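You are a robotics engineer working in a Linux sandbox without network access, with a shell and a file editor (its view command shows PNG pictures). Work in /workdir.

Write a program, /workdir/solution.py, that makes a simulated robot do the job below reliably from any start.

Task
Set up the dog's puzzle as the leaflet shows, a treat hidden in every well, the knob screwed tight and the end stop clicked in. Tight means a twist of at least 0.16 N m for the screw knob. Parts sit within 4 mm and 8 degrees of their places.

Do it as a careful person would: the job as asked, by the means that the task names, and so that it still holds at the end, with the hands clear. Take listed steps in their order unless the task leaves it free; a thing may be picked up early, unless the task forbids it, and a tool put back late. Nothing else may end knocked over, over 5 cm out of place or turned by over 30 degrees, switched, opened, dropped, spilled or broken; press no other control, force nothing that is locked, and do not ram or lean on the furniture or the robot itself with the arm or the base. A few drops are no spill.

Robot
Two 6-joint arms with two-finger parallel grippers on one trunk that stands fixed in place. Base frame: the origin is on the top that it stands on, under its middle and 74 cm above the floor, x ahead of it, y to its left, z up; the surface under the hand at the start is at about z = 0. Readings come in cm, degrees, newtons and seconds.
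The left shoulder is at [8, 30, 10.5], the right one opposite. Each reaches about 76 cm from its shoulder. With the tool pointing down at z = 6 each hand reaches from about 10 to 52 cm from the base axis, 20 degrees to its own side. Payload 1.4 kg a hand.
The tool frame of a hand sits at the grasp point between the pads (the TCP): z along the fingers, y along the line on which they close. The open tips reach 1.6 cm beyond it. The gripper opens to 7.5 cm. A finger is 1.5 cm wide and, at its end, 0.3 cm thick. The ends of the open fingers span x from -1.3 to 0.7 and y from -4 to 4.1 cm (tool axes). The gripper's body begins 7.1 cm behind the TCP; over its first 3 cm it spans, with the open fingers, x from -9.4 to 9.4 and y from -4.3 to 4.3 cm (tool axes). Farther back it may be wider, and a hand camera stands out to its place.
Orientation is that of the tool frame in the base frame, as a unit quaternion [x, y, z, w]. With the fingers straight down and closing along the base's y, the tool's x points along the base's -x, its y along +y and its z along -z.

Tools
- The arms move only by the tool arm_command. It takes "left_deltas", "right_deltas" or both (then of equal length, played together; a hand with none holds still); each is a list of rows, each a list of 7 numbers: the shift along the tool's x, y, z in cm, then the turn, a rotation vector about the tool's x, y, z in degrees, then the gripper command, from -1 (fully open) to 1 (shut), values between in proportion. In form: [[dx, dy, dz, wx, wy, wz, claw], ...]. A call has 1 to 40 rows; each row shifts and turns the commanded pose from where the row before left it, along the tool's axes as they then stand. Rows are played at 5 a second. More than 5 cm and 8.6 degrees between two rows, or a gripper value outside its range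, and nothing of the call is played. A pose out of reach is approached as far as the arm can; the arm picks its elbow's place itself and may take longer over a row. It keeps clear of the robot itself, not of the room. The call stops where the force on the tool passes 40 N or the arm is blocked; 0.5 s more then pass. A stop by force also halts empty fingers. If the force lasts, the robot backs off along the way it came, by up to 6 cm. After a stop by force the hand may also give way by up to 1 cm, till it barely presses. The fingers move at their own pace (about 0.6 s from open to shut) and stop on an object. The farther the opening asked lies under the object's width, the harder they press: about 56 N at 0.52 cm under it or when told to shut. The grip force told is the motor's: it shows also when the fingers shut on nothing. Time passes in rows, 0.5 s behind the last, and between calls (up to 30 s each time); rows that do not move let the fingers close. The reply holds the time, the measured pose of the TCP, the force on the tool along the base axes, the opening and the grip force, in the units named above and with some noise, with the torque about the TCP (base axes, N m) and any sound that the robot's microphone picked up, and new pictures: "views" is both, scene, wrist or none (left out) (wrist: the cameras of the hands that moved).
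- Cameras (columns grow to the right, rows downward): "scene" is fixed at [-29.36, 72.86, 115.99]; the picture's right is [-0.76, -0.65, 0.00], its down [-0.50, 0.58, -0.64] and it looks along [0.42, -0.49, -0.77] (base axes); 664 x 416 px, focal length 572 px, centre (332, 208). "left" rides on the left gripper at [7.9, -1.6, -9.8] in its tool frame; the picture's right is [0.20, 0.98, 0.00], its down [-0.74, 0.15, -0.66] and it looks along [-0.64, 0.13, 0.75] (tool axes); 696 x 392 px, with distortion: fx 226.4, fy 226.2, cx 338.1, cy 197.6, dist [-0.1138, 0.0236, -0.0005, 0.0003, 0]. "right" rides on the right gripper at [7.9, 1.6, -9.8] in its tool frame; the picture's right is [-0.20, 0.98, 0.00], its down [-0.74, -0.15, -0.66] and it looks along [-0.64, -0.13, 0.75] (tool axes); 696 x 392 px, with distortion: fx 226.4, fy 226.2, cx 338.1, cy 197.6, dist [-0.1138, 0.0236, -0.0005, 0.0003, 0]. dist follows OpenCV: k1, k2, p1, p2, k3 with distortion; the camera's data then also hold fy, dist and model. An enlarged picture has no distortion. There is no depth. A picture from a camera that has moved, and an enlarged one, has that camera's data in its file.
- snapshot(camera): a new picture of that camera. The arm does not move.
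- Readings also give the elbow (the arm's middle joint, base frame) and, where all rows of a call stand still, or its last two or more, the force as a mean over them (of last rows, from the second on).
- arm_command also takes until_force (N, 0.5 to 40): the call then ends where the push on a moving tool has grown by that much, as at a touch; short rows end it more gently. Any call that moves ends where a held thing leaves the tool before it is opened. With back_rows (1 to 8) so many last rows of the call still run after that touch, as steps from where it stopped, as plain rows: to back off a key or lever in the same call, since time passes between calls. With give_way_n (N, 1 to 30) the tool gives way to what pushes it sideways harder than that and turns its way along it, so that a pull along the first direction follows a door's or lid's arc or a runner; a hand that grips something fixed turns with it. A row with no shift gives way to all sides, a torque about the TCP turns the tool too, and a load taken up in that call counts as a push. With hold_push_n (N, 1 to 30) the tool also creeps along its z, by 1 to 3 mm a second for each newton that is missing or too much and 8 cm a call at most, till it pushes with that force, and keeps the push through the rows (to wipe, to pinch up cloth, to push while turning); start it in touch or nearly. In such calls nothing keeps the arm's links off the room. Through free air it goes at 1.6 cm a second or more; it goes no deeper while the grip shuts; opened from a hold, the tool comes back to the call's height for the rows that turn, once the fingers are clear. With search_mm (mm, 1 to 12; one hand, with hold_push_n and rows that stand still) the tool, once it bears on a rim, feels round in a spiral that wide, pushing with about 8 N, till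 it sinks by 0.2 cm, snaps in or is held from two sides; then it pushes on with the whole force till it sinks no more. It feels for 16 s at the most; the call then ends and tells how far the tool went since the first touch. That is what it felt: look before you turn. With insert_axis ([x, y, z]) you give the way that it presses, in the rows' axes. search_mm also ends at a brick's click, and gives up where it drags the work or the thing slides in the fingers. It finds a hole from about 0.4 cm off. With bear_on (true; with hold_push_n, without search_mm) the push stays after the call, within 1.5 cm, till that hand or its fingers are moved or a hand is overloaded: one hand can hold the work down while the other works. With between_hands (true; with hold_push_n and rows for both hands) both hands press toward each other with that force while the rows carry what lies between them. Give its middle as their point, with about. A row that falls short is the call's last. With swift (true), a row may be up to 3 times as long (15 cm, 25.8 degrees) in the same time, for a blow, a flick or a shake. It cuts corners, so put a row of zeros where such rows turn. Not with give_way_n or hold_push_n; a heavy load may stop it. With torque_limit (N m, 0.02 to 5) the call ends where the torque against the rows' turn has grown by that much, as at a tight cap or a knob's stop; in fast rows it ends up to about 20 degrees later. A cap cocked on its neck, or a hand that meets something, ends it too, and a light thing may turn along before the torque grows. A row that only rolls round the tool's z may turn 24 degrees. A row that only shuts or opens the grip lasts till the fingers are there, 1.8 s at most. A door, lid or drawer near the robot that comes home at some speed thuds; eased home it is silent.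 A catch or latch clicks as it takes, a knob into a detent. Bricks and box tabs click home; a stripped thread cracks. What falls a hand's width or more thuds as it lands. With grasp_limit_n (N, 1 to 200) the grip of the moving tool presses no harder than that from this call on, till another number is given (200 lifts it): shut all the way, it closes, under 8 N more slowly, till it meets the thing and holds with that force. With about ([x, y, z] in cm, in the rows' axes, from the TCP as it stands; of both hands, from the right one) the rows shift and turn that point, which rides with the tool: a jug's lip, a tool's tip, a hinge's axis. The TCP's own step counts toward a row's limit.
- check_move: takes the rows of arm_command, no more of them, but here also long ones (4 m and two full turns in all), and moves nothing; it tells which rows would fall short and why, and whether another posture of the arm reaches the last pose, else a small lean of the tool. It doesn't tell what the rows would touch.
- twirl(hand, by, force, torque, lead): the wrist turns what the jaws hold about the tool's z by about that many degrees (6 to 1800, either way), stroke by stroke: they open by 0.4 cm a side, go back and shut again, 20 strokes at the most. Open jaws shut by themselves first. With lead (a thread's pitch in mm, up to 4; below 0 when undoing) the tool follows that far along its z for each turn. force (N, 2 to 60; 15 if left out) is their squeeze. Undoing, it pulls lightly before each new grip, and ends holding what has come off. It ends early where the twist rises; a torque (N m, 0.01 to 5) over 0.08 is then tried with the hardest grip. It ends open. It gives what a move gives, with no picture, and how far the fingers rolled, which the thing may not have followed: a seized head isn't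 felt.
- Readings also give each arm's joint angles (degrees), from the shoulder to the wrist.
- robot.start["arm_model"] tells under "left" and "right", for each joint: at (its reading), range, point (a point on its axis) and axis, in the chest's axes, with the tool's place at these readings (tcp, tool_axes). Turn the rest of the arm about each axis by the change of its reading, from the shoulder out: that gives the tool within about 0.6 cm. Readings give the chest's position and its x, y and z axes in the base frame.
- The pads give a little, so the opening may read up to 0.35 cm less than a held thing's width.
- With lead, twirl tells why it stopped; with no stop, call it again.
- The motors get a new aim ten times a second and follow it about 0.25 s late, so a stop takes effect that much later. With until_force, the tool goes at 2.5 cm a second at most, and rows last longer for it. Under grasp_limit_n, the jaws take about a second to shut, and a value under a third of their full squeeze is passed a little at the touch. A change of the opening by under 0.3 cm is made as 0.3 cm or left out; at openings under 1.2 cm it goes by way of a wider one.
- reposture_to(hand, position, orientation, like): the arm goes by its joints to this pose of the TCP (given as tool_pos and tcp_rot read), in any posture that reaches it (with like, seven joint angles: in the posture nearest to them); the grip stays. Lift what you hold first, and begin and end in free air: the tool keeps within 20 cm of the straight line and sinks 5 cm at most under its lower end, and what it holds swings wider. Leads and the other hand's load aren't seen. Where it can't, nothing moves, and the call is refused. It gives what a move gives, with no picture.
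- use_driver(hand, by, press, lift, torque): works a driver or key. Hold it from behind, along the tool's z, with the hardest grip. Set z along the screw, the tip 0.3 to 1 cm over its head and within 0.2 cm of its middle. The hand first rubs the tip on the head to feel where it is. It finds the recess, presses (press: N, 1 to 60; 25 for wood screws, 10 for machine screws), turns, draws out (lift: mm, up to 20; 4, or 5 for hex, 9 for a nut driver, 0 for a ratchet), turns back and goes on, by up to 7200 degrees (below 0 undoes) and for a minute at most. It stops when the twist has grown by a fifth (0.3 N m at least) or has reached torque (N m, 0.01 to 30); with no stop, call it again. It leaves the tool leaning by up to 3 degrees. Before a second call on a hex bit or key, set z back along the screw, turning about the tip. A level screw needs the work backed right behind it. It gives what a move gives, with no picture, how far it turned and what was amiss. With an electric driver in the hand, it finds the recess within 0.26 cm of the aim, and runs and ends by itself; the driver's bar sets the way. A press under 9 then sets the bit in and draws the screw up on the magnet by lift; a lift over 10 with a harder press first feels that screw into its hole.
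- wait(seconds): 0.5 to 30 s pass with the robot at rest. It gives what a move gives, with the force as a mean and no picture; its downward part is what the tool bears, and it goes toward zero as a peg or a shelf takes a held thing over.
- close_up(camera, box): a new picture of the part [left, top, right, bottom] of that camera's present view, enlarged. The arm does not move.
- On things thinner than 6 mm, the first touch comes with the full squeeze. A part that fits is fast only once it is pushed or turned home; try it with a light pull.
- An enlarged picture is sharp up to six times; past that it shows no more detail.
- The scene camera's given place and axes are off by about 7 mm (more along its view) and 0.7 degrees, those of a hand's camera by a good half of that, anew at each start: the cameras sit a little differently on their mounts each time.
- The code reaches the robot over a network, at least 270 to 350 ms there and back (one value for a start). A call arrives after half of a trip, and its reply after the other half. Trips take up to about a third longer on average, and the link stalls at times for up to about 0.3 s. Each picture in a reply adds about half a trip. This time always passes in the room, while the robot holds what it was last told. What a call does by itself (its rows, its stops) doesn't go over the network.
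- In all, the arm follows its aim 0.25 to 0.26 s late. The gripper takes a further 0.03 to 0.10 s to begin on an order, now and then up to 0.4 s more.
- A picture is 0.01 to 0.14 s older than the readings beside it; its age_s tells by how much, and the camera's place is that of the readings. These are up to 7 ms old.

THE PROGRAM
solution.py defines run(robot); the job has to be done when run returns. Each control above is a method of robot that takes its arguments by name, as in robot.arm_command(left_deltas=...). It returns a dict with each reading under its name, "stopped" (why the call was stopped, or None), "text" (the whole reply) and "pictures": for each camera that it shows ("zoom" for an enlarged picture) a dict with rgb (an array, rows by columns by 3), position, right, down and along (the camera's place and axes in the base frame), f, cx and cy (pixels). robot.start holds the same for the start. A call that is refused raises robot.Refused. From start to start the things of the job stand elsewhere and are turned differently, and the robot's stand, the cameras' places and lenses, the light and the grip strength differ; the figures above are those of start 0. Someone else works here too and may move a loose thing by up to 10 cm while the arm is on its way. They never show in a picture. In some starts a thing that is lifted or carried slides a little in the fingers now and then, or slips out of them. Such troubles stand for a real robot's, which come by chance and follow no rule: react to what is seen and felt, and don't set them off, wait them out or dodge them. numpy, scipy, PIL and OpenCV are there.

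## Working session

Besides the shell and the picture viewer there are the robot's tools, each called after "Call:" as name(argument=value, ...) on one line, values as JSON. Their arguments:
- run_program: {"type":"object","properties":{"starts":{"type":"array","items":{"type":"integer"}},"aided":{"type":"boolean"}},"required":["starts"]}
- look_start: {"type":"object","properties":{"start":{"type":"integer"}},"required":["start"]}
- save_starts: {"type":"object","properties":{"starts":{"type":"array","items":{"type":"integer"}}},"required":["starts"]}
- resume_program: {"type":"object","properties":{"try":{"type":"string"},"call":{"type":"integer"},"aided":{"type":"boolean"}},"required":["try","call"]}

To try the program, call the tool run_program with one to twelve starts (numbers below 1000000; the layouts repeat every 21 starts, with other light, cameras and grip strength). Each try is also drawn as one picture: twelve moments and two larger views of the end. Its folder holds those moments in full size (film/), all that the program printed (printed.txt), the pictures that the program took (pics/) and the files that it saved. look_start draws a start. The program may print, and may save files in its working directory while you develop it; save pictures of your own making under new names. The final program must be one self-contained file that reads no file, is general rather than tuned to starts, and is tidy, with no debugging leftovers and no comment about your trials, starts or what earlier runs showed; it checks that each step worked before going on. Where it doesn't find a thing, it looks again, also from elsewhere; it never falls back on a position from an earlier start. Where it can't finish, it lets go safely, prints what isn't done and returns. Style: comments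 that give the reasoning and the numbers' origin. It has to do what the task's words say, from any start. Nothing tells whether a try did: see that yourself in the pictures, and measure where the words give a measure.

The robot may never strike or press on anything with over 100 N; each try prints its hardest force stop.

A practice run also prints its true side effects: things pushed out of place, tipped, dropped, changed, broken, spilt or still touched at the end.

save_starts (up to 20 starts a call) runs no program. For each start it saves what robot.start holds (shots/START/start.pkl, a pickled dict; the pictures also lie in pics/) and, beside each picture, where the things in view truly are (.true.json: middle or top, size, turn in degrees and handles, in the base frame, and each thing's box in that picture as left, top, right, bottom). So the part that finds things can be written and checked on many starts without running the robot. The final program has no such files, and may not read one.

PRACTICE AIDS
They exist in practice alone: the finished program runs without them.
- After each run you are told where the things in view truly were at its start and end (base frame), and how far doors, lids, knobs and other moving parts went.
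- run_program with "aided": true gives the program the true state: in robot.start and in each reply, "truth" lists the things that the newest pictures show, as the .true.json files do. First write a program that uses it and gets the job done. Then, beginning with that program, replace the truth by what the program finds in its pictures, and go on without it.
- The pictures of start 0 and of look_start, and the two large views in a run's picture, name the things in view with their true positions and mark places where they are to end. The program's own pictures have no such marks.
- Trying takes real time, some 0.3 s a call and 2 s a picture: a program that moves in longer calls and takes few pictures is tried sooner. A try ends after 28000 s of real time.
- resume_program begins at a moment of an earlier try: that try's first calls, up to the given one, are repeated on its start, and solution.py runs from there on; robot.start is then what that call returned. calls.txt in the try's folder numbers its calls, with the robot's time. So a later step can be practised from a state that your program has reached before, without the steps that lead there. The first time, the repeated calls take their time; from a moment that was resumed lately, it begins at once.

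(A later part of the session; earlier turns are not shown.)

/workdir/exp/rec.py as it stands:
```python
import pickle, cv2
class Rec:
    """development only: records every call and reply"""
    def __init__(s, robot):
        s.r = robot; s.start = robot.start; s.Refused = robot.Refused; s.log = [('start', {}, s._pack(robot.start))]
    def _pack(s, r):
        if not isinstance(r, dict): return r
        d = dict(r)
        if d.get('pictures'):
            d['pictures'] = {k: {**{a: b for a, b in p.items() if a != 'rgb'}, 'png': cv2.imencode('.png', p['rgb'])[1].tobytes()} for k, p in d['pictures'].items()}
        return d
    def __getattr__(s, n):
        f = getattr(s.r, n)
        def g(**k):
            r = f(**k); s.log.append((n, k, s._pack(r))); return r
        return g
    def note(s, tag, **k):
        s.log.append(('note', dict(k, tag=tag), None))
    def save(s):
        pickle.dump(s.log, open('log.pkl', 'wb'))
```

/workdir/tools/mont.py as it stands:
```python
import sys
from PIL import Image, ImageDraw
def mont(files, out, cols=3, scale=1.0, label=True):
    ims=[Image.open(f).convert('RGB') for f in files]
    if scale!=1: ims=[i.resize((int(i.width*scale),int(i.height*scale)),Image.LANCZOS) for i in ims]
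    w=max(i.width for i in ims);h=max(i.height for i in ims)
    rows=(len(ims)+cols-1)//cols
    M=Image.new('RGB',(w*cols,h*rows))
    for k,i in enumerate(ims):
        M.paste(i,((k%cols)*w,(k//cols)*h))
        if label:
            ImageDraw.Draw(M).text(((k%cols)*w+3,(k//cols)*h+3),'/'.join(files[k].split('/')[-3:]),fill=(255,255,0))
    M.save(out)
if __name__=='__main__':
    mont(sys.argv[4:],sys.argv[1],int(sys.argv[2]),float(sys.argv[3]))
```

```bash
cd /workdir && cat src/c_vision.py
```

```text
# ---------------------------------------------------------------------------
# Seeing: colours, outlines, and fitting a shape's pose to a picture's edges.
# ---------------------------------------------------------------------------

# Each colour as log(R/G), log(B/G) and log(G), all relative to the table top,
# which takes out a camera's gain and cast; then how far it scatters along its
# hue's ray, across it and in brightness.
COLOURS = {
    'table': (0.00, 0.00, -0.05, 0.07, 0.07, 0.30),
    'white': (0.16, -0.13, 0.30, 0.07, 0.06, 0.20),
    'black': (0.10, -0.07, -1.30, 0.12, 0.10, 0.35),
    'wood': (0.32, -0.39, 0.00, 0.10, 0.06, 0.45),
    'shade': (0.43, -0.53, -0.75, 0.08, 0.06, 0.35),
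    'treat': (0.60, -0.68, -0.45, 0.11, 0.06, 0.40),
    'orange': (0.78, -1.07, -0.35, 0.20, 0.08, 0.45),
    'yellow': (0.36, -1.20, 0.00, 0.28, 0.08, 0.45),
    'red': (1.08, -0.18, -0.85, 0.22, 0.09, 0.50),
    'green': (-0.55, -0.55, -0.30, 0.18, 0.08, 0.45),
    'teal': (-0.68, -0.11, -0.20, 0.20, 0.07, 0.45),
    'blue': (-0.41, 0.43, -0.60, 0.13, 0.08, 0.45),
    'purple': (0.44, 0.57, -0.90, 0.16, 0.09, 0.50),
}


class View:
    """A picture with its camera. `told` is the camera's pose as the robot gives it, `pose` the
    best estimate; `blocked` are the pieces (camera frame) of the hand that stand in the way."""

    def __init__(self, picture, white=None):
        self.rgb = picture['rgb'].astype(np.float32)
        self.size = np.array(self.rgb.shape[1::-1])
        self.focal = np.array([picture['f'], picture.get('fy', picture['f'])])
        self.centre = np.array([picture['cx'], picture['cy']]) - 0.5
        self.dist = np.array(picture.get('dist', np.zeros(5)), float)
        axes = np.array([picture['right'], picture['down'], picture['along']], float).T
        self.told = pose(Rotation.from_matrix(axes).as_matrix(), picture['position'])
        self.pose = self.told
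        self.white = white
        self.zoom = self.focal[0] / 226
        self.arm = None
        self.blocked = []
        self.sunk = None   # tells which points (base frame) the board hides

    def pixels(self, P):
        """Pixels of points in the camera's frame; far outside for points behind it."""
        z = np.maximum(P[..., 2], 1e-3)
        x, y = np.clip(P[..., 0] / z, -9, 9), np.clip(P[..., 1] / z, -9, 9)
        k1, k2, p1, p2, _ = self.dist
        r = x * x + y * y
        gain = 1 + r * (k1 + r * k2)
        xy = np.stack([x * gain + 2 * p1 * x * y + p2 * (r + 2 * x * x),
                       y * gain + 2 * p2 * x * y + p1 * (r + 2 * y * y)], -1)
        return xy * self.focal + self.centre

    def project(self, P):
        return self.pixels(apply(inv(self.pose), P))

    def rays(self, uv):
        """Directions in the camera's frame, with z = 1."""
        uv = np.asarray(uv, float)
        ray = np.concatenate([(uv - self.centre) / self.focal, np.ones(uv.shape[:-1] + (1,))], -1)
        for _ in range(25 if self.dist.any() else 0):
            ray[..., :2] += 0.8 * (uv - self.pixels(ray)) / self.focal
        return ray

    def at_height(self, uv, z):
        d = self.rays(uv) @ self.pose[:3, :3].T
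        return self.pose[:3, 3] + d * ((z - self.pose[2, 3]) / np.minimum(d[..., 2:], -1e-3))

    def shows(self, uv, margin=3):
        return ((uv >= margin) & (uv <= self.size - 1 - margin)).all(-1)

    @staticmethod
    def read(image, uv):
        uv = uv.astype(np.float32)
        flat = uv.reshape(-1, uv.shape[-2], 2)
        out = cv2.remap(image, flat, None, cv2.INTER_LINEAR, borderMode=cv2.BORDER_REPLICATE)
        return out.reshape(uv.shape[:-1] + image.shape[2:])

    def table_colour(self):
        """The bluish half of the brighter pixels where the table should be."""
        x, y = np.meshgrid(np.arange(0, 55.0), np.arange(-60, 60.0))
        uv = self.project(np.c_[x.ravel(), y.ravel(), np.zeros(x.size)])
        uv = uv[self.shows(uv)].astype(int)
        rgb = self.rgb[uv[:, 1], uv[:, 0]] + 4
        rgb = rgb[rgb[:, 1] > np.percentile(rgb[:, 1], 30)]
        blueness = rgb[:, 2] / rgb[:, 0]
        return np.median(rgb[blueness >= np.percentile(blueness, 55)], 0)

    @cached_property
    def hues(self):
        """The three planes in which COLOURS are given."""
        white = self.table_colour() if self.white is None else self.white
        log = np.log((cv2.GaussianBlur(self.rgb, (0, 0), 0.7) + 4) / white.astype(np.float32))
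        return np.dstack([log[..., 0] - log[..., 1], log[..., 2] - log[..., 1], log[..., 1]])

    @cached_property
    def maps(self):
        """How well each pixel goes with each colour (0 to 1); 'dark' is falling log brightness."""
        a, b, g = np.moveaxis(self.hues, -1, 0)
        scores = []
        for ca, cb, cg, along, across, bright in COLOURS.values():
            ua, ub = map(float, unit(np.array([ca + 1e-6, cb])))
            d = ((((a - ca) * ua + (b - cb) * ub) / along) ** 2
                 + (((a - ca) * ub - (b - cb) * ua) / across) ** 2 + ((g - cg) / bright) ** 2)
            scores.append((1 + d / 8) ** -4)
        total = sum(scores) + 1e-5
        maps = {name: score / total for name, score in zip(COLOURS, scores)}
        maps['wood'] += maps.pop('shade')
        maps['bright'] = 1.5 * g + 0.5 * (a + b)
        maps['dark'] = -maps['bright']
        return maps

    @cached_property
    def free(self):
        """The pixels that the hand leaves free, worked out for every third one."""
        grid = np.stack(np.meshgrid(*(np.arange(1.0, n, 3) for n in self.size)), -1)
        hidden = covered(self.rays(grid.reshape(-1, 2)), self.blocked, 0.015).reshape(grid.shape[:2])
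        return cv2.resize(hidden.astype(np.uint8), tuple(self.size), interpolation=cv2.INTER_NEAREST) == 0

    def sees(self, P, margin=3):
        """Which of these points (base frame) are in the picture and not behind the hand."""
        uv = self.project(P)
        u, v = np.moveaxis(np.clip(uv, 0, self.size - 1).astype(int), -1, 0)
        return self.shows(uv, margin) & self.free[v, u]


def flat(P):
    return P[:, :2] / np.maximum(P[:, 2:], 0.05)


def hull(P):
    """Indices of the corners that outline a convex piece (camera frame), anticlockwise."""
    return cv2.convexHull(flat(P).astype(np.float32), returnPoints=False).ravel()


def covered(points, pieces, margin=0.0):
    """Which points appear within the outline of one of the pieces (all in the camera's frame)."""
    xy, out = flat(points), np.zeros(len(points), bool)
    for piece in pieces:
        if piece[:, 2].max() < 0.5:
            continue
        corners = flat(piece)[hull(piece)]
        if len(corners) > 2:
            along = unit(np.roll(corners, -1, 0) - corners)
            normal = np.c_[along[:, 1], -along[:, 0]]
            out |= ((xy @ normal.T - (corners * normal).sum(1)).max(1) < margin)
    return out


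class Edges:
    """Samples on a shape's edges: each has a point, a direction along the edge, one that
    leads out of its colour, and that colour's name. A wall mirrors the ground and may lose its
    colour, so at the edges of a wall any step in the picture counts."""

    def __init__(self, point=(), along=(), out=(), colour=(), wall=False):
        self.point, self.along, self.out = (np.reshape(a, (-1, 3)) for a in (point, along, out))
        self.colour = np.broadcast_to(np.asarray(colour, 'U8'), len(self.point))
        self.wall = np.broadcast_to(wall, len(self.point))

    def __add__(self, other):
        return Edges(*(np.concatenate([a, b]) for a, b in zip(vars(self).values(), vars(other).values())))

    def __getitem__(self, keep):
        return Edges(*(a[keep] for a in vars(self).values()))

    def __len__(self):
        return len(self.point)


def circle_edges(radius, z, centre, colour, n=40):
    out = ring(1.0, 0.0, n=n)
    return Edges(ring(radius, z, centre, n), np.cross([0, 0, 1.0], out), out, colour)


def line_edges(a, b, out, colour, step=0.6):
    a, b = np.array(a, float), np.array(b, float)
    n = max(int(norm(b - a) / step), 1)
    points = a + (b - a) * ((np.arange(n) + 0.5) / n)[:, None]
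    return Edges(points, np.tile(unit(b - a), (n, 1)), np.tile(out, (n, 1)), colour)


def outline(pieces, T, colour, step=0.2):
    """The silhouette of a solid made of convex pieces, with T its pose in the camera's frame."""
    seen = [apply(T, piece) for piece in pieces]
    eye = inv(T)[:3, 3]
    edges = Edges()
    for i, piece in enumerate(pieces):
        corners = piece[hull(seen[i])]
        sides = np.roll(corners, -1, 0) - corners
        ends = np.cumsum(norm(sides))
        s = np.arange(step / 2, ends[-1], step)
        k = np.searchsorted(ends, s)
        along = unit(sides[k])
        points = corners[k] + sides[k] - along * (ends[k] - s)[:, None]
        found = Edges(points, along, unit(np.cross(along, points - eye)), colour)
        edges = edges + found[~covered(apply(T, points), seen[:i] + seen[i + 1:], 0.002)]
    return edges


def edge_pixels(view, edges, T):
    """Where the samples fall in the picture, and the edges' outward normals there."""
    uv = view.pixels(apply(T, edges.point))
    along = unit(view.pixels(apply(T, edges.point + 0.01 * edges.along)) - uv)
    normal = np.c_[along[:, 1], -along[:, 0]]
    out = view.pixels(apply(T, edges.point + 0.01 * edges.out)) - uv
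    return uv, normal * np.where((out * normal).sum(1) < 0, -1, 1)[:, None]


def find_edges(view, edges, uv, normal, reach):
    """How far along each normal the edge really lies (pixels), and whether there is one.

    The colour map says which edge it is; the peak of the plain RGB gradient beside it says
    where, since a threshold on blurred colours would lie off the true edge."""
    t = np.arange(-reach - 4, reach + 4.1, 0.5)
    line = uv[:, None] + normal[:, None] * t[None, :, None]
    side = np.c_[normal[:, 1], -normal[:, 0]][:, None]
    rgb = sum(view.read(view.rgb, line + k * side) for k in (-1, 0, 1)) / 3
    slope, drop = np.zeros((2, *line.shape[:2]))
    slope[:, 2:-2] = norm(rgb[:, 4:] - rgb[:, :-4] + rgb[:, 3:-1] - rgb[:, 1:-3])
    for name in np.unique(edges.colour):
        member = view.read(view.maps[name], line[edges.colour == name])
        drop[edges.colour == name, 6:-6] = np.minimum(member[:, :-12] - member[:, 12:], 1)
    drop[edges.wall] = 0.7 + 0.3 * drop[edges.wall]
    peak = (slope >= np.roll(slope, 1, 1)) & (slope > np.roll(slope, -1, 1))
    peak &= (drop > 0.25) & (slope > 8) & (np.abs(t) <= reach)
    score = peak * drop * np.sqrt(slope) * np.exp(-0.7 * (t / reach) ** 2)
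    k, rows = np.clip(score.argmax(1), 1, len(t) - 2), np.arange(len(uv))
    a, b, c = slope[rows, k - 1], slope[rows, k], slope[rows, k + 1]
    offset = t[k] + 0.25 * (a - c) / np.minimum(a - 2 * b + c, -1e-6)
    good = score[rows, k] > 0
    return np.where(good, offset, 0.0), good


def pixel_jacobian(view, points, normal, T):
    """How the samples move along their normals with a small step of the shape."""
    P = apply(T, points)
    uv = view.pixels(P)
    g = np.stack([((view.pixels(P + 1e-3 * T[:3, i]) - uv) * normal).sum(1) for i in range(3)], 1) * 1e3
    return np.c_[g, np.radians(np.cross(points, g))]


@dataclass
class Fit:
    """A shape's pose in the camera's frame."""

    T: np.ndarray
    information: np.ndarray = None  # what the picture alone knows of it, in the shape's frame
    count: int = 0                  # edge samples that the picture bears out
    share: float = 0.0              # their share of
    expected: int = 0               # those that should show


def coarse_pose(view, edges_of, T, prior):
    """Search the prior's range for the pose whose edges part the colours best: ever narrower
    rounds of random poses, each drawn round the best of the round before."""
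    rng = np.random.default_rng(0)
    mean, cov, precision = np.zeros(6), prior * 1.5, np.linalg.inv(prior)
    for width, count in ((5, 2500), (4, 800), (3, 500), (2, 400)):
        at = T @ from_step(mean)
        edges = edges_of(at)
        edges = edges[view.shows(view.pixels(apply(at, edges.point)), -20)]
        edges = edges[rng.permutation(len(edges))[:200]]
        if len(edges) < 8:
            break
        normal = edge_pixels(view, edges, at)[1] * width * view.zoom ** 0.5
        steps = rng.multivariate_normal(mean, cov, count)
        R = Rotation.from_rotvec(steps[:, 3:], degrees=True).as_matrix()
        uv = view.pixels(apply(T, edges.point @ R.transpose(0, 2, 1) + steps[:, None, :3]))
        def step_in(image, k):
            return view.read(image, uv[:, k] - normal[k]) - view.read(image, uv[:, k] + normal[k])

        drop = np.zeros(uv.shape[:2], np.float32)
        for name in np.unique(edges.colour):
            drop[:, edges.colour == name] = step_in(view.maps[name], edges.colour == name)
        if edges.wall.any():
            drop[:, edges.wall] = 0.8 * np.tanh(norm(step_in(view.rgb, edges.wall)) / 30)
        score = (np.clip(drop, -0.5, 1) * view.shows(uv, 0)).mean(1)
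        score -= 0.002 * ((steps @ precision) * steps).sum(1)
        best = steps[np.argsort(-score)[:20]]
        mean = best[0]
        cov = 0.5 * np.cov(best.T) + 0.03 * cov
    return T @ from_step(mean)


def fit_pose(view, edges_of, T0, prior, T=None, reaches=(8, 5, 3, 2)):
    """Robust least squares on the edges, held to T0 by the covariance `prior`."""
    T = T0 if T is None else T
    precision = np.linalg.inv(prior)
    fit = Fit(T)
    for reach in reaches:
        edges = edges_of(T)
        edges = edges[view.shows(view.pixels(apply(T, edges.point)), 5)]
        if len(edges) < 8:
            return Fit(T)
        uv, normal = edge_pixels(view, edges, T)
        offset, good = find_edges(view, edges, uv, normal, reach)
        target = uv + normal * offset[:, None]
        # Neighbouring samples share their errors, so together they count as 40 of 0.5 px.
        worth = min(1.0, 40 / len(edges)) / 0.5 ** 2
        for _ in range(4):
            miss = ((target - view.pixels(apply(T, edges.point))) * normal).sum(1)
            weight = worth * good / (1 + (miss / (0.3 * reach)) ** 2) ** 2
            J = pixel_jacobian(view, edges.point, normal, T)
            information = J.T @ (J * weight[:, None])
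            pull = J.T @ (weight * miss) - precision @ to_step(inv(T0) @ T)
            T = T @ from_step(np.linalg.solve(information + precision, pull))
        near = good & (np.abs(miss) < view.zoom ** 0.5)
        fit = Fit(T, information, int(near.sum()), float(near.mean()), len(edges))
    return fit


def part_edges(view, part, T, gap=None):
    """The edges of a part that the hand doesn't hide; `gap` is the opening that holds it."""
    edges = outline(part.pieces, T, part.colour, part.radius / 16)
    eye = inv(T)[:3, 3]
    if part.face and eye[2] > part.height:
        # The walls under its main face that are turned to the camera have an upper edge too.
        faces = [piece[np.isclose(piece[:, 2], part.face)] for piece in part.pieces
                 if np.isclose(piece[:, 2].max(), part.face)]
        taller = [apply(T, piece) for piece in part.pieces if piece[:, 2].max() > part.face + 0.01]
        crease = outline(faces, T, part.colour, part.radius / 16)
        edges += crease[(crease.out[:, 2] < 0) & ~covered(apply(T, crease.point), taller, 0.01)]
        edges.wall = (edges.point[:, 2] < part.face + 0.01) & (edges.out[:, 2] < 0.02)
        # The two edges of a wall that shows less than 6 pixels high can't be told apart.
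        high = -edges.out[:, 2] * min(part.face, 1.0) * view.focal[0] / norm(eye)
        edges = edges[~(edges.wall & (high > 1.5) & (high < 6))]
    for radius, z, centre in part.holes if eye[2] > part.height else ():
        # Over a hole's near rim one sees what lies beneath, under its far rim its darker wall.
        rim = circle_edges(radius, z, centre, part.colour, int(20 * radius) + 12)
        rim.out = -rim.out
        through = (((eye - rim.point) * rim.out).sum(1) < 0) & (radius > z)
        rim.colour = np.where(through, part.colour, 'bright')
        taller = [apply(T, piece) for piece in part.pieces if piece[:, 2].max() > z]
        edges = edges + rim[~covered(apply(T, rim.point), taller, 0.01)]
    P = apply(T, edges.point)
    hidden = covered(P, view.blocked, 0.008)
    if gap is not None and part.colour != 'black':
        # What is held shows in front of a finger where the ray passes between the two.
        camera, held = view.mount[:3, 3], apply(view.mount, P)
        at_front = np.clip((camera[0] - FINGER_FRONT) / (camera[0] - held[:, 0]), 0, 1)
        passing = camera[1] + (held[:, 1] - camera[1]) * at_front
        hidden &= np.maximum(np.abs(passing), np.abs(held[:, 1])) > gap / 2 - 0.1
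    if view.sunk:
        hidden |= view.sunk(apply(view.pose, P))
    return edges[~hidden]


def sketch(view, part, T, window):
    """A part's silhouette in a window of the picture."""
    rows, columns = window
    mask = np.zeros((rows.stop - rows.start, columns.stop - columns.start), np.uint8)
    shapes = [(piece, 1) for piece in part.pieces]
    shapes += [(ring(0.85 * radius, z, centre, 16), 0) for radius, z, centre in part.holes if radius > z]
    for corners, value in shapes:
        uv = np.clip(view.pixels(apply(T, corners)) - [columns.start, rows.start], -2000, 2000)
        cv2.fillConvexPoly(mask, cv2.convexHull((uv * 8).astype(np.int32)), value, shift=3)
    return mask > 0


def window_round(view, uv, pad):
    low = np.clip(uv.min(0) - pad, 0, view.size - 1).astype(int)
    high = np.clip(uv.max(0) + pad, low + 1, view.size).astype(int)
    return slice(low[1], high[1]), slice(low[0], high[0])


def filled(view, part, P):
    """How much of a part's silhouette at the pose P has its colour; None if too little shows."""
    if view.sees(apply(P, part.corners)).mean() < 0.6:
        return None
    window = window_round(view, view.project(apply(P, part.corners)), 2)
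    drawn = sketch(view, part, inv(view.pose) @ P, window) & view.free[window]
    return view.maps[part.colour][window][drawn].mean() if drawn.any() else None


def grown(view, core, window):
    """Blur mixes a thing's rim into other colours. This is its blob out to where the mix is even,
    and the band round it."""
    rgb = view.rgb[window]
    near, far = (cv2.dilate(core.astype(np.uint8), np.ones((n, n), np.uint8)) > 0 for n in (5, 11))
    inner, outer = (cv2.GaussianBlur(rgb * m, (0, 0), 2.5) / (cv2.GaussianBlur(m, (0, 0), 2.5)[..., None] + 1e-6)
                    for m in (core[..., None].astype(np.float32), (~near)[..., None].astype(np.float32)))
    free = view.free[window]
    return (core | near & (norm(rgb - inner) < norm(rgb - outer))) & free, far & ~near & free


def match_blob(view, part, blob, window, P):
    """Shift a part over the table till its silhouette lies on a blob; its pose and the overlap."""
    corner = np.array([window[1].start, window[0].start])
    middle = apply(P, part.corners.mean(0))[2]
    want = view.at_height(np.argwhere(blob).mean(0)[::-1] + corner, middle)
    for last in (False, False, True):
        whole = sketch(view, part, inv(view.pose) @ P, window)
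        drawn = whole & view.free[window]
        if not drawn.any():
            return P, 0.0
        if not last:
            P = shift(*want - view.at_height(np.argwhere(drawn).mean(0)[::-1] + corner, middle)) @ P
    showing = view.sees(apply(P, part.corners), 0).mean()
    return P, (drawn & blob).sum() / (drawn | blob).sum() * min(1.0, 0.3 + showing)


def measure(view, part, P, prior, gap=None):
    """Fit a part that lies near the pose P (base frame)."""
    edges_of = partial(part_edges, view, part, gap=gap)
    T = inv(view.pose) @ P
    # A wide search can mistake one rim for another, so narrow ones have their say first.
    fit = Fit(T)
    for width in (0.1, 0.35, 1.0):
        start = coarse_pose(view, edges_of, T, prior * width ** 2)
        fit = max(fit, fit_pose(view, edges_of, T, prior, start, (6, 4, 3, 2)), key=lambda f: f.count * f.share)
        if fit.share > 0.88:
            break
    if fit.count:
        # Its distance is judged by its size, which is known to about 1 %.
        eye = inv(fit.T)[:3, 3]
        doubt = spread(0.01, 0.01, 0.01, 1, 1, 0.3)
        doubt[:3, :3] += np.outer(eye, eye) * 0.01 ** 2
        fit.information = np.linalg.solve(np.eye(6) + fit.information @ doubt, fit.information)
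    return fit


def blend(view, fit, P, prior):
    """The likeliest pose given a fit and the belief (P, prior), and how far the two disagree,
    as a squared Mahalanobis distance."""
    miss = to_step(inv(P) @ view.pose @ fit.T)
    pull = np.linalg.solve(np.eye(6) + fit.information @ prior, fit.information @ miss)
    return P @ from_step(prior @ pull), miss @ pull
```

```bash
cd /workdir && tail -n 32 runs/012_start3/dbg.txt | cut -c1-220; echo ------; tail -n 22 runs/012_start1/dbg.txt | cut -c1-220; cat exp/trace.py; cat exp/some.py exp/which.py; cat tools/build.sh
```

```text
[300 594]     update 116/117 surprise 0.6 [ 0.    0.    0.    0.04 -0.03  0.  ]
[300 594]     measure #17 locking peg 114/114 step [ 0.17 -0.04 -0.1  -0.44 -1.35  0.01] z 4.69 vs truth None
[300 594]     blend [ 0.11 -0.03  0.01 -0.11 -0.37 -0.  ] surprise 3.5
[307 605] HOP want [0 0] at [-0.11  0.06] z1 [-0.1   0.04 -0.11] z2 [-0.11  0.08 -0.17] F [-1. -2.  2.] [2. 3. 6.] ERR [0.05 0.06 0.03] [0.02 0.06 0.24] [-0.02 -0.13 -0.17] [-0.06 -0.14  0.08] [-0.11  0.06  0.08]
[315 619] HOP want [0.07 0.  ] at [0.12 0.07] z1 [ 0.03  0.07 -0.39] z2 [ 0.03  0.05 -0.86] F [1. 2. 1.] [ 2. -1.  2.] ERR [-0.1  -0.02 -0.04] [-0.06 -0.04 -0.02] [-0.02 -0.05  0.03] [ 0.11 -0.02 -0.04] [ 0.05  0.07 -0.0
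[323 631] HOP want [0.   0.07] at [0.05 0.03] z1 [-0.03  0.05 -0.3 ] z2 [-0.04  0.09 -0.86] F [ 0. -0.  1.] [ 0. -0.  2.] ERR [ 0.04 -0.08  0.07] [-0.07  0.18  0.14] [-0.02  0.05  0.06] [ 0.07 -0.07  0.06] [ 0.05 -0.04 -
[331 646] HOP want [-0.07  0.  ] at [-0.09 -0.02] z1 [-0.12  0.06 -0.05] z2 [-0.08  0.08 -0.7 ] F [3. 2. 2.] [2. 1. 2.] ERR [ 0.05  0.13 -0.17] [ 0.08  0.02 -0.08] [ 0.08  0.03 -0.02] [ 0.07  0.03 -0.1 ] [-0.02 -0.02  0.
[339 658] HOP want [-0.   -0.07] at [-0.02 -0.07] z1 [-0.07 -0.05 -0.02] z2 [-0.08 -0.06 -0.05] F [2. 1. 5.] [4. 3. 9.] ERR [-0.01 -0.06 -0.04] [-0.05 -0.    0.17] [-0.05  0.04  0.14] [-0.   -0.01 -0.04] [-0.02  0.    0.
[341 660]     update 95/98 surprise 0.9 [ 0.01 -0.    0.02  0.07 -0.05 -0.  ]
[341 660]     measure #18 locking peg 113/114 step [ 0.06  0.   -0.11 -0.13 -0.98  0.01] z 4.12 vs truth None
[341 660]     blend [ 0.02  0.01 -0.03  0.02 -0.2   0.  ] surprise 1.3
[348 673] HOP want [0.09 0.09] at [0.16 0.06] z1 [ 0.08  0.09 -0.4 ] z2 [ 0.06  0.09 -0.84] F [2. 2. 1.] [0. 1. 2.] ERR [-0.18  0.04  0.04] [-0.11 -0.06 -0.09] [-0.07 -0.01 -0.  ] [ 0.02 -0.1  -0.05] [ 0.07 -0.04 -0.06]
[356 685] HOP want [-0.09  0.09] at [-0.07  0.11] z1 [-0.12  0.06 -0.32] z2 [-0.12  0.07 -0.79] F [ 0. -1.  1.] [ 1. -1.  2.] ERR [0.19 0.   0.21] [0.05 0.16 0.14] [ 0.12  0.08 -0.04] [0.02 0.08 0.06] [ 0.02  0.01 -0.09]
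[364 699] HOP want [-0.09 -0.09] at [-0.13 -0.1 ] z1 [-0.17 -0.04 -0.09] z2 [-0.18 -0.06 -0.11] F [2. 2. 5.] [3. 4. 8.] ERR [ 0.01 -0.01 -0.09] [ 0.08 -0.11 -0.16] [ 0.01 -0.06 -0.04] [ 0.03 -0.03  0.  ] [-0.04 -0.    0.
[372 711] HOP want [ 0.09 -0.09] at [ 0.08 -0.08] z1 [ 0.03 -0.01 -0.14] z2 [-0.01  0.02 -0.66] F [0. 0. 1.] [-1.  1.  1.] ERR [-0.26  0.02  0.17] [-0.03 -0.09  0.02] [ 0.02 -0.12 -0.11] [ 0.06 -0.01  0.03] [-0.01  0.02 
[380 725] HOP want [0.   0.19] at [0.09 0.12] z1 [ 0.05  0.21 -0.3 ] z2 [ 0.01  0.22 -0.68] F [-1. -1.  1.] [-1.  0.  1.] ERR [-0.09  0.07  0.12] [0.   0.06 0.21] [ 0.03 -0.03  0.05] [ 0.03  0.   -0.04] [ 0.09 -0.07 -0.2
[382 727]     update 101/103 surprise 6.6 [-0.03 -0.05  0.    0.05 -0.05  0.08]
[382 727]     measure #19 locking peg 113/113 step [ 0.06 -0.   -0.08 -0.1  -1.01  0.  ] z 4.17 vs truth None
[382 727]     blend [ 0.03  0.   -0.02 -0.   -0.21  0.  ] surprise 1.1
[389 738] HOP want [-0.19  0.  ] at [-0.24  0.04] z1 [-0.31  0.07 -0.07] z2 [-0.33  0.09 -0.1 ] F [3. 2. 4.] [4. 3. 9.] ERR [ 0.35 -0.08  0.05] [0.08 0.01 0.14] [-0.1   0.04  0.04] [ 0.04 -0.03 -0.1 ] [-0.05  0.04  0.  ]
[397 752] HOP want [-0.   -0.19] at [-0.04 -0.21] z1 [-0.06 -0.14 -0.08] z2 [-0.08 -0.11 -0.1 ] F [-0. -0.  3.] [4. 3. 7.] ERR [ 0.01 -0.07 -0.19] [ 0.   -0.11  0.01] [-0.04 -0.04  0.13] [ 0.02 -0.01 -0.13] [-0.04 -0.02 
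[405 764] HOP want [ 0.19 -0.  ] at [0.19 0.01] z1 [ 0.1   0.12 -0.19] z2 [ 0.07  0.08 -0.87] F [-1.  1.  2.] [-0. -0.  1.] ERR [-0.17 -0.05  0.13] [-0.07 -0.08  0.14] [-0.08  0.02  0.14] [-0.01 -0.05 -0.02] [-0.    0.01
[413 778] HOP want [0 0] at [ 0.05 -0.07] z1 [-0.09  0.08 -0.17] z2 [-0.11  0.1  -0.78] F [1. 0. 2.] [ 1. -0.  2.] ERR [ 0.21  0.14 -0.11] [0.12 0.11 0.04] [0.07 0.03 0.08] [0.03 0.08 0.  ] [ 0.05 -0.07 -0.14]
[414 780]   recover right 1.68 locking peg
[417 787]     see_board None
[417 787]     measure #20 locking peg 112/112 step [ 0.04 -0.01 -0.04 -0.14 -1.16  0.  ] z 1.60 vs truth None
[417 787]     blend [ 0.02 -0.   -0.01 -0.02 -0.23 -0.  ] surprise 1.1
[418 789]     align [0.03 0.18 0.06]
[419 790]     sink to -0.10 got -0.09 off [0.06 0.02] F [0. 1. 2.] gap 1.68
[419 790]     release at [35.33  7.37 -0.09] [0. 1. 2.]
[420 792]     grip (2.6799999999999997,) gap 2.67 force 0.0
[421 793] END cpu 25
------
  File "solution.py", line 2096, in run
    try: _run(R)
         ~~~~^^^
  File "solution.py", line 2129, in _run
    job.recover()
    ~~~~~~~~~~~^^
  File "solution.py", line 2036, in g
    r = f(*a, **k)
  File "solution.py", line 1977, in recover
    self.set_down(arm, pose(rz(yaw_of(self.held_pose(arm))), spot))
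    ~~~~~~~~~~~~~^^^^^^^^^^^^^^^^^^^^^^^^^^^^^^^^^^^^^^^^^^^^^^^^^^
  File "solution.py", line 1811, in set_down
    self.go(arm, arm.solve(self.tool_for(arm, P, 1.5)), rest=2)
    ~~~~~~~^^^^^^^^^^^^^^^^^^^^^^^^^^^^^^^^^^^^^^^^^^^^^^^^^^^^
  File "solution.py", line 1599, in go
    self.follow(arm, None if q is None else self.planner.route(arm, q), **options)
    ~~~~~~~~~~~^^^^^^^^^^^^^^^^^^^^^^^^^^^^^^^^^^^^^^^^^^^^^^^^^^^^^^^^^^^^^^^^^^^
  File "solution.py", line 1588, in follow
    raise Setback('there is no way for the arm')
<run_path>.Setback: there is no way for the arm

[407 753] END cpu 24

# ---- development only: tracing by monkeypatch ----
import time as _time, traceback as _tb, os as _os
np.set_printoptions(suppress=True, linewidth=200, precision=2)
_LOG = open('dbg.txt', 'w'); _ST = {'n': 0, 'R': None, 'job': None, 'img': 0}
def _now():
    L = _ST['R'].log if _ST['R'] else []
    t = next((r['time'] for n, k, r in L[::-1] if r and 'time' in r), 0)
    return '[%d %.0f]' % (sum(n != 'note' for n, k, r in L) - 1, t)
def log(*a): print(_now(), *a, file=_LOG, flush=True)
def _wrap(owner, name, after=None, before=None):
    f = getattr(owner, name) if owner else globals()[name]
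    def g(*a, **k):
        if before: before(*a, **k)
        r = f(*a, **k)
        if after: after(r, *a, **k)
        return r
    if owner: setattr(owner, name, g)
    else: globals()[name] = g
def _truth(part, P):
    for n, k, r in _ST['R'].log[::-1]:
        if r and r.get('truth'):
            c = [t for t in r['truth'] if part.name in t['name'] and 'centre' in t]
            if not c: return None
            m = apply(P, [0, 0, part.height / 2]); t = min(c, key=lambda t: norm(m - t['centre']))
            return (m - t['centre']).round(2), round(float(wrap(yaw_of(P) - t['yaw'], part.period)), 1) if part.period else 0, t['tilt']
def _pic(view, edges, T, tag, more=None):
    im = np.ascontiguousarray(view.rgb.astype(np.uint8))
    for e, t, c in [(edges, T, (255, 0, 255))] + (more or []):
        for u in view.pixels(apply(t, e.point)): cv2.circle(im, (int(u[0] + .5), int(u[1] + .5)), 1, c, -1)
    cv2.putText(im, _now() + tag, (4, 14), 0, .5, (255, 0, 0), 1)
    _os.makedirs('dbg', exist_ok=True); _ST['img'] += 1
    cv2.imwrite('dbg/%03d.jpg' % _ST['img'], im[..., ::-1], [cv2.IMWRITE_JPEG_QUALITY, 85]); return _ST['img']
def _after_measure(fit, view, part, P, prior, gap=None):
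    n = _pic(view, part_edges(view, part, fit.T, gap), fit.T, ' %s %.2f' % (part.name, fit.share))
    if view.arm: _ST['R'].note('measure', part=PARTS.index(part), P=P, prior=prior, gap=gap, pose=view.pose, mount=view.mount, vgap=view.gap, white=view.white, T=fit.T, n=n, sunk=bool(view.sunk), board=_ST['job'].world.board)
    log('    measure #%d' % n, part.name, '%d/%d' % (fit.count, fit.expected), 'step', to_step(inv(P) @ view.pose @ fit.T), 'z %.2f' % (view.pose @ fit.T)[2, 3], 'vs truth', _truth(part, view.pose @ fit.T))
_wrap(None, 'measure', _after_measure)
_wrap(None, 'blend', lambda r, view, fit, P, prior: log('    blend', to_step(inv(P) @ r[0]), 'surprise %.1f' % r[1]))
def _before_update(cal, predict, fit):
    log('    update %d/%d surprise %.1f' % (fit.count, fit.expected, cal.surprise(predict, fit)), to_step(inv(predict()[0]) @ fit.T))
_wrap(Calibration, 'update', before=_before_update)
_wrap(World, 'see_board', lambda r, w, v: None if r else log('    see_board', r))
_wrap(World, 'search_board', lambda r, w, v, d: log('  search_board', r, w.calibration.x[:3]))
def _things(job):
    w = job.world; log('board', w.calibration.x[:3])
    for t in sorted(w.loose, key=lambda t: t.part.name): log('   loose', t.part.name, t.pose[:3, 3].round(1), '%.0f q%.2f d%.0f' % (yaw_of(t.pose), t.quality, t.distance), 'lean %.0f' % lean_of(t.pose), 'TALL' * int(w.tall()[COARSE.index(t.middle)]))
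    h = w.heights().widened[0]; _os.makedirs('dbg', exist_ok=True); _ST['img'] += 1
    im = cv2.applyColorMap(np.clip(np.sqrt(h) * 70, 0, 255).astype(np.uint8), cv2.COLORMAP_JET)
    im[cv2.resize((~w.bare).astype(np.uint8), h.shape[::-1], interpolation=0) * (h == 0) > 0] = 90
    cv2.imwrite('dbg/%03d.jpg' % _ST['img'], im[::-1, ::-1]); log('map #%d' % _ST['img'])
_wrap(Job, 'begin', lambda r, job: _things(job))
_wrap(Planner, 'plan', lambda p, pl, thing, placing: log('  plan', thing.part.name, thing.pose[:3, 3].round(1), p.arm.name, 'cost %.1f lean %.0f' % (p.cost, -np.degrees(np.arcsin(p.grasp[2, 0]))), None if p.halfway is None else p.halfway[:2, 3]))
_wrap(Job, 'finish', before=lambda job, goal: log('GOAL', goal.name))
_wrap(Job, 'align', lambda r, job, arm, T, within: log('    align', (arm.tool() - T)[:3, 3]))
def _force(arm): return np.array(arm.reply.get(arm.name + '_mean force', arm.reply[arm.name + '_contact_force'])).round(0)
_wrap(Job, 'sink', lambda r, job, arm, P, foot: log('    sink to %.2f got %.2f' % (foot, r), 'off', (job.held_pose(arm) - P)[:2, 3], 'F', _force(arm), 'gap', arm.gap))
_wrap(Job, 'press', lambda r, job, arm, *a, **k: log('    press', a, k, 'foot', apply(inv(job.world.board), job.held_pose(arm)[:3, 3]), _force(arm)))
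_wrap(Job, 'release', before=lambda job, arm: log('    release at', apply(inv(job.world.board), job.held_pose(arm)[:3, 3]), _force(arm)))
_wrap(Arm, 'grip', lambda r, arm, *a, **k: log('    grip', a, 'gap', arm.gap, 'force', arm.reply[arm.name + '_grasp_force']))
def _said(r, arm, reply):
    keys = set(reply) | {'pictures'}
    extra = [l for l in reply.get('text', '').split('\n') if l.strip() and l.split(':')[0].strip() not in keys and not l.startswith('stops so')]
    odd = {k: v for k, v in reply.items() if not k.startswith(('left', 'right', 'chest')) and k not in ('time', 'text', 'pictures', 'truth', 'arm_model', 'stops so far') and v}
    if extra or odd: log('    SAID', odd, ' | '.join(extra)[:500])
_wrap(Arm, 'take', _said)
_wrap(Job, 'trace_stroke', lambda r, job, arm, stopped, total, foot: log('    stroke total %.0f foot %.2f' % (total, foot), 'tool', apply(inv(job.world.board), arm.tool()[:3, 3]), 'lag %.1f' % (arm.aim[5] - arm.q[5]), 'T', arm.reply[arm.name + '_torque'], 'F', _force(arm), 'gap', arm.gap, stopped))
_wrap(Planner, 'viewpoint', lambda r, pl, spot: log('  viewpoint', spot, r and r[0].name))
_wrap(Job, 'recover', before=lambda job: log('  recover', job.planner.active.name, job.planner.active.gap, job.planner.active.held and job.planner.active.held.part.name))
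_wrap(Setback, '__init__', before=lambda s, *a: log('SETBACK', *a))
_wrap(Job, '__init__', lambda r, job, robot: _ST.update(job=job))
_run = run
def run(robot):
    R = _ST['R'] = Rec(robot); t0 = _time.process_time()
    try: _run(R)
    except Exception: log(_tb.format_exc()); print(_tb.format_exc()[-300:])
    log('END cpu %.0f' % (_time.process_time() - t0)); R.save()
def _run(robot):
    job = Job(robot); job.begin()
    for goal in [GOALS[i] for i in SOME]:
        try: job.finish(goal)
        except Setback: pass
    for arm in job.arms: job.park(arm)
SOME=[0,8,9,11,12,13,14,15,16,17]
#!/bin/bash
# build.sh [experiment file]: concatenates the sources (and recorder + experiment) into solution.py
cd /workdir
if [ -z "$1" ]; then cat src/*.py > solution.py; else cat src/*.py exp/rec.py "$@" > solution.py; fi
python3 -m py_compile solution.py
```

```bash
cd /workdir && grep -v HOP runs/012_start3/dbg.txt | sed -n '/GOAL end stop/,/GOAL locking/p' | cut -c1-200 | head -70; echo ------; grep -v HOP runs/012_start1/dbg.txt | sed -n '/GOAL spacer/,$p' | cut -c1-200 | head -30; grep plan runs/012_start*/dbg.txt | cut -c1-150
```

```text
[271 539] GOAL end stop
[271 539]   plan end stop [ 45.3 -26.    0. ] right cost 1.5 lean 12 None
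[273 545]     see_board None
[273 545] SETBACK it isn't where it was
[273 545]   recover right 3.57 None
[274 547]     grip (4.07,) gap 4.09 force 0.0
[275 548] GOAL spacer ring
[275 548]   plan spacer ring [ 42.8 -19.2   2. ] right cost 2.5 lean 0 None
[277 551]     update 123/123 surprise 5.7 [-0.07  0.01 -0.05  0.01  0.09 -0.02]
[278 551]     measure #14 spacer ring 162/162 step [-0.1   0.01  0.    0.01 -0.02 -0.  ] z 2.00 vs truth (array([-0.92, -0.22, -0.05]), 0, 0)
[278 551]     blend [ 0. -0.  0.  0. -0. -0.] surprise 0.0
[278 551]   plan spacer ring [ 42.8 -19.3   2. ] right cost 2.2 lean 0 None
[280 555]     align [-0.01 -0.1   0.14]
[282 559]     grip (0, 25) gap 3.1 force 25.0
[283 561] SETBACK this grasp can't reach its place
[283 561]   recover right 3.1 spacer ring
[286 568]     see_board None
[286 568]     measure #15 spacer ring 81/127 step [-0.02 -0.    0.02  0.01  0.46 -0.04] z 1.77 vs truth (array([-0.6 ,  0.4 ,  0.12]), 0, 0)
[286 568]     blend [-0.01 -0.    0.01  0.    0.08 -0.  ] surprise 0.2
[287 570]     align [-0.16 -0.11  0.06]
[288 572]     sink to -0.10 got 0.35 off [-0.07  0.08] F [0. 0. 5.] gap 3.1
[288 572]     release at [-13.39 -15.98   0.35] [0. 0. 5.]
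[289 574]     grip (4.1,) gap 4.09 force 0.1
[290 576] GOAL locking peg
------
[275 540] GOAL spacer ring
[275 540]   plan spacer ring [40.1 24.7  2. ] left cost 3.1 lean 0 None
[277 546]     update 166/182 surprise 4.0 [-0.08 -0.03 -0.04  0.06  0.05 -0.01]
[278 546]     measure #13 spacer ring 163/163 step [-0.04  0.16  0.04 -0.08 -0.09  0.  ] z 2.04 vs truth (array([ 0.18, -0.08, -0.01]), 0, 0)
[278 546]     blend [ 0.01 -0.02  0.01 -0.   -0.   -0.  ] surprise 0.1
[278 546]   plan spacer ring [40.  24.6  2. ] left cost 2.6 lean 0 None
[280 551]     align [-0.01  0.   -0.04]
[282 554]     grip (0, 25) gap 3.04 force 21.4
[285 562]     update 231/231 surprise 0.5 [ 0.02  0.01  0.01  0.   -0.03  0.04]
[286 562]     update 128/128 surprise 0.7 [-0.    0.    0.   -0.    0.04  0.  ]
[286 562]     measure #14 spacer ring 82/125 step [-0.01 -0.04 -0.    0.27  0.12 -0.  ] z 9.36 vs truth (array([ 0.18, -0.11,  0.01]), 0, 0)
[286 562]     blend [-0.01 -0.03  0.    0.04  0.02 -0.  ] surprise 0.3
[290 568]     align [ 0.02  0.12 -0.  ]
[291 569]     sink to 7.82 got 7.80 off [-0.05  0.06] F [2. 1. 2.] gap 3.04
[332 631]     update 104/110 surprise 0.6 [ 0.01 -0.03  0.01  0.    0.   -0.05]
[332 631]     measure #15 spacer ring 87/121 step [-0.01  0.01  0.02  1.25  0.34 -0.01] z 7.74 vs truth (array([ 0.14, -0.13, -0.01]), 0, 1)
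[332 631]     blend [-0.01 -0.    0.    0.21  0.07 -0.  ] surprise 1.2
[373 698]     update 107/115 surprise 2.9 [-0.01 -0.02  0.01 -0.01  0.08 -0.12]
[373 698]     measure #16 spacer ring 82/112 step [ 0.   -0.03  0.1  -3.69 -1.29 -0.01] z 7.89 vs truth (array([ 0.1 , -0.12,  0.04]), 0, 4)
[373 698]     blend [ 0.02 -0.05  0.05 -0.65 -0.24  0.  ] surprise 11.4
[405 750]   recover left 2.99 spacer ring
[406 752] SETBACK there is no way for the arm
[406 752]   recover left 2.99 spacer ring
[407 753] SETBACK there is no way for the arm
[407 753] Traceback (most recent call last):
  File "solution.py", line 2127, in _run
    job.recover()
    ~~~~~~~~~~~^^
  File "solution.py", line 2036, in g
    r = f(*a, **k)
runs/012_start1/dbg.txt:[35 142]   plan red stopper [ 32.8 -16.7   0. ] right cost 2.1 lean 22 None
runs/012_start1/dbg.txt:[38 147]   plan red stopper [ 33.  -16.8  -0. ] right cost 1.6 lean 22 None
runs/012_start1/dbg.txt:[169 355]   plan blue slide [28.5 51.1  0. ] left cost 0.6 lean 0 None
runs/012_start1/dbg.txt:[173 367]   plan blue slide [28.4 51.1  0. ] left cost 0.6 lean 0 None
runs/012_start1/dbg.txt:[272 531]   plan end stop [39.   6.6  0. ] right cost 1.3 lean 12 None
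runs/012_start1/dbg.txt:[275 540]   plan spacer ring [40.1 24.7  2. ] left cost 3.1 lean 0 None
runs/012_start1/dbg.txt:[278 546]   plan spacer ring [40.  24.6  2. ] left cost 2.6 lean 0 None
runs/012_start1/dbg.txt:    self.follow(arm, None if q is None else self.planner.route(arm, q), **options)
runs/012_start1/dbg.txt:    self.follow(arm, None if q is None else self.planner.route(arm, q), **options)
runs/012_start3/dbg.txt:[35 141]   plan red stopper [ 43.3 -37.2   0. ] right cost 0.7 lean 0 None
runs/012_start3/dbg.txt:[38 146]   plan red stopper [ 43.4 -37.2  -0. ] right cost 0.8 lean 0 None
runs/012_start3/dbg.txt:[41 152]   plan red stopper [ 43.6 -37.2  -0. ] right cost 0.3 lean 0 None
runs/012_start3/dbg.txt:[169 365]   plan blue slide [45.1  0.4  0. ] right cost 1.4 lean 12 None
runs/012_start3/dbg.txt:[172 371]   plan blue slide [45.3  0.2 -0. ] right cost 1.0 lean 12 None
runs/012_start3/dbg.txt:[271 539]   plan end stop [ 45.3 -26.    0. ] right cost 1.5 lean 12 None
runs/012_start3/dbg.txt:[275 548]   plan spacer ring [ 42.8 -19.2   2. ] right cost 2.5 lean 0 None
runs/012_start3/dbg.txt:[278 551]   plan spacer ring [ 42.8 -19.3   2. ] right cost 2.2 lean 0 None
runs/012_start3/dbg.txt:[290 576]   plan locking peg [ 41.2 -30.8  -0. ] right cost 0.2 lean 0 None
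runs/012_start3/dbg.txt:[293 581]   plan locking peg [ 41.2 -30.9  -0. ] right cost 0.2 lean 0 None
```

```bash
cd /workdir && python3 tools/mont.py tmp/a.png 2 1 runs/012_start3/dbg/014.jpg runs/012_start3/dbg/015.jpg runs/012_start1/dbg/013.jpg runs/012_start1/dbg/014.jpg; cat tmp/t5.py; python3 tmp/t5.py 012_start3 "spacer ring" 276 290
```

```text
import sys; sys.path[:0]=['/workdir/tools']
from dev import *
run,name,a,b=sys.argv[1],sys.argv[2],int(sys.argv[3]),int(sys.argv[4])
L=[x for x in load(run) if x[0]!='note']
B=None
for i,(n,k,r) in enumerate(L[:b+1]):
    for t in r.get('truth') or []:
        if 'board' in t['name'] and 'centre' in t: B=pose(rz(t['yaw']),[*t['centre'][:2],0]); bt=t
    if i>=a:
        c=[t for t in r.get('truth') or [] if name in t['name'] and 'centre' in t]
        if i==a: print(bt, c[:1])
        arm='left' if 'left_deltas' in k else 'right' if 'right_deltas' in k else None
        print(i,n,[(apply(inv(B),t['centre']).round(2),round(wrap(t['yaw']-bt['yaw'],180),1),t['tilt']) for t in c][:1], r.get(str(arm)+'_contact_force'))
{'name': 'dog puzzle board', 'centre': [28.5, -15.0, 3.9], 'size': [38.0, 20.0, 7.9], 'yaw': -90.0, 'tilt': 0, 'foot_top_z': [0.0, 7.9]} [{'name': 'spacer ring', 'centre': [43.7, -19.1, 2.3], 'size': [3.2, 3.0, 0.5], 'yaw': -93.0, 'tilt': 0, 'foot_top_z': [2.0, 2.5]}]
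276 arm_command [(array([ 4.1, 15.2,  2.3]), -3.0, 0)] [0.7, -0.4, 1.2]
277 snapshot [(array([ 4.1, 15.2,  2.3]), -3.0, 0)] None
278 close_up [(array([ 4.1, 15.2,  2.3]), -3.0, 0)] None
279 arm_command [(array([ 4.1, 15.2,  2.3]), -3.0, 0)] [-0.2, -0.2, 1.3]
280 arm_command [(array([ 4.1, 15.2,  2.3]), -3.0, 0)] [0.5, -0.7, 2.2]
281 arm_command [(array([ 4.1, 15.2,  2.3]), -3.0, 0)] [0.6, -0.8, 1.3]
282 arm_command [(array([ 4.1, 15.1,  2.3]), -3.0, 0)] [-4.8, -1.4, -0.4]
283 arm_command [(array([ 4. , 15.3,  4.4]), -3.0, 0)] [5.8, 0.9, -0.1]
284 arm_command [(array([ 4. , 15.3,  6. ]), -3.0, 0)] [0.3, -0.5, -2.5]
285 arm_command [(array([-13.3, -16.1,   1.9]), -3.0, 0)] [0.4, -0.6, 1.8]
286 close_up [(array([-13.3, -16.1,   1.9]), -3.0, 0)] None
287 arm_command [(array([-13.1, -16.1,   1. ]), -3.0, 1)] [-0.4, -0.1, 0.9]
288 arm_command [(array([-13.3, -16.1,   0.5]), -3.0, 0)] [0.5, 0.4, 5.1]
289 arm_command [(array([-13.2, -16. ,   0.3]), -3.0, 0)] [0.6, 1.7, 5.0]
290 arm_command [(array([-13. , -16.1,   0.3]), -2.0, 0)] [1.0, 1.2, -1.2]
```

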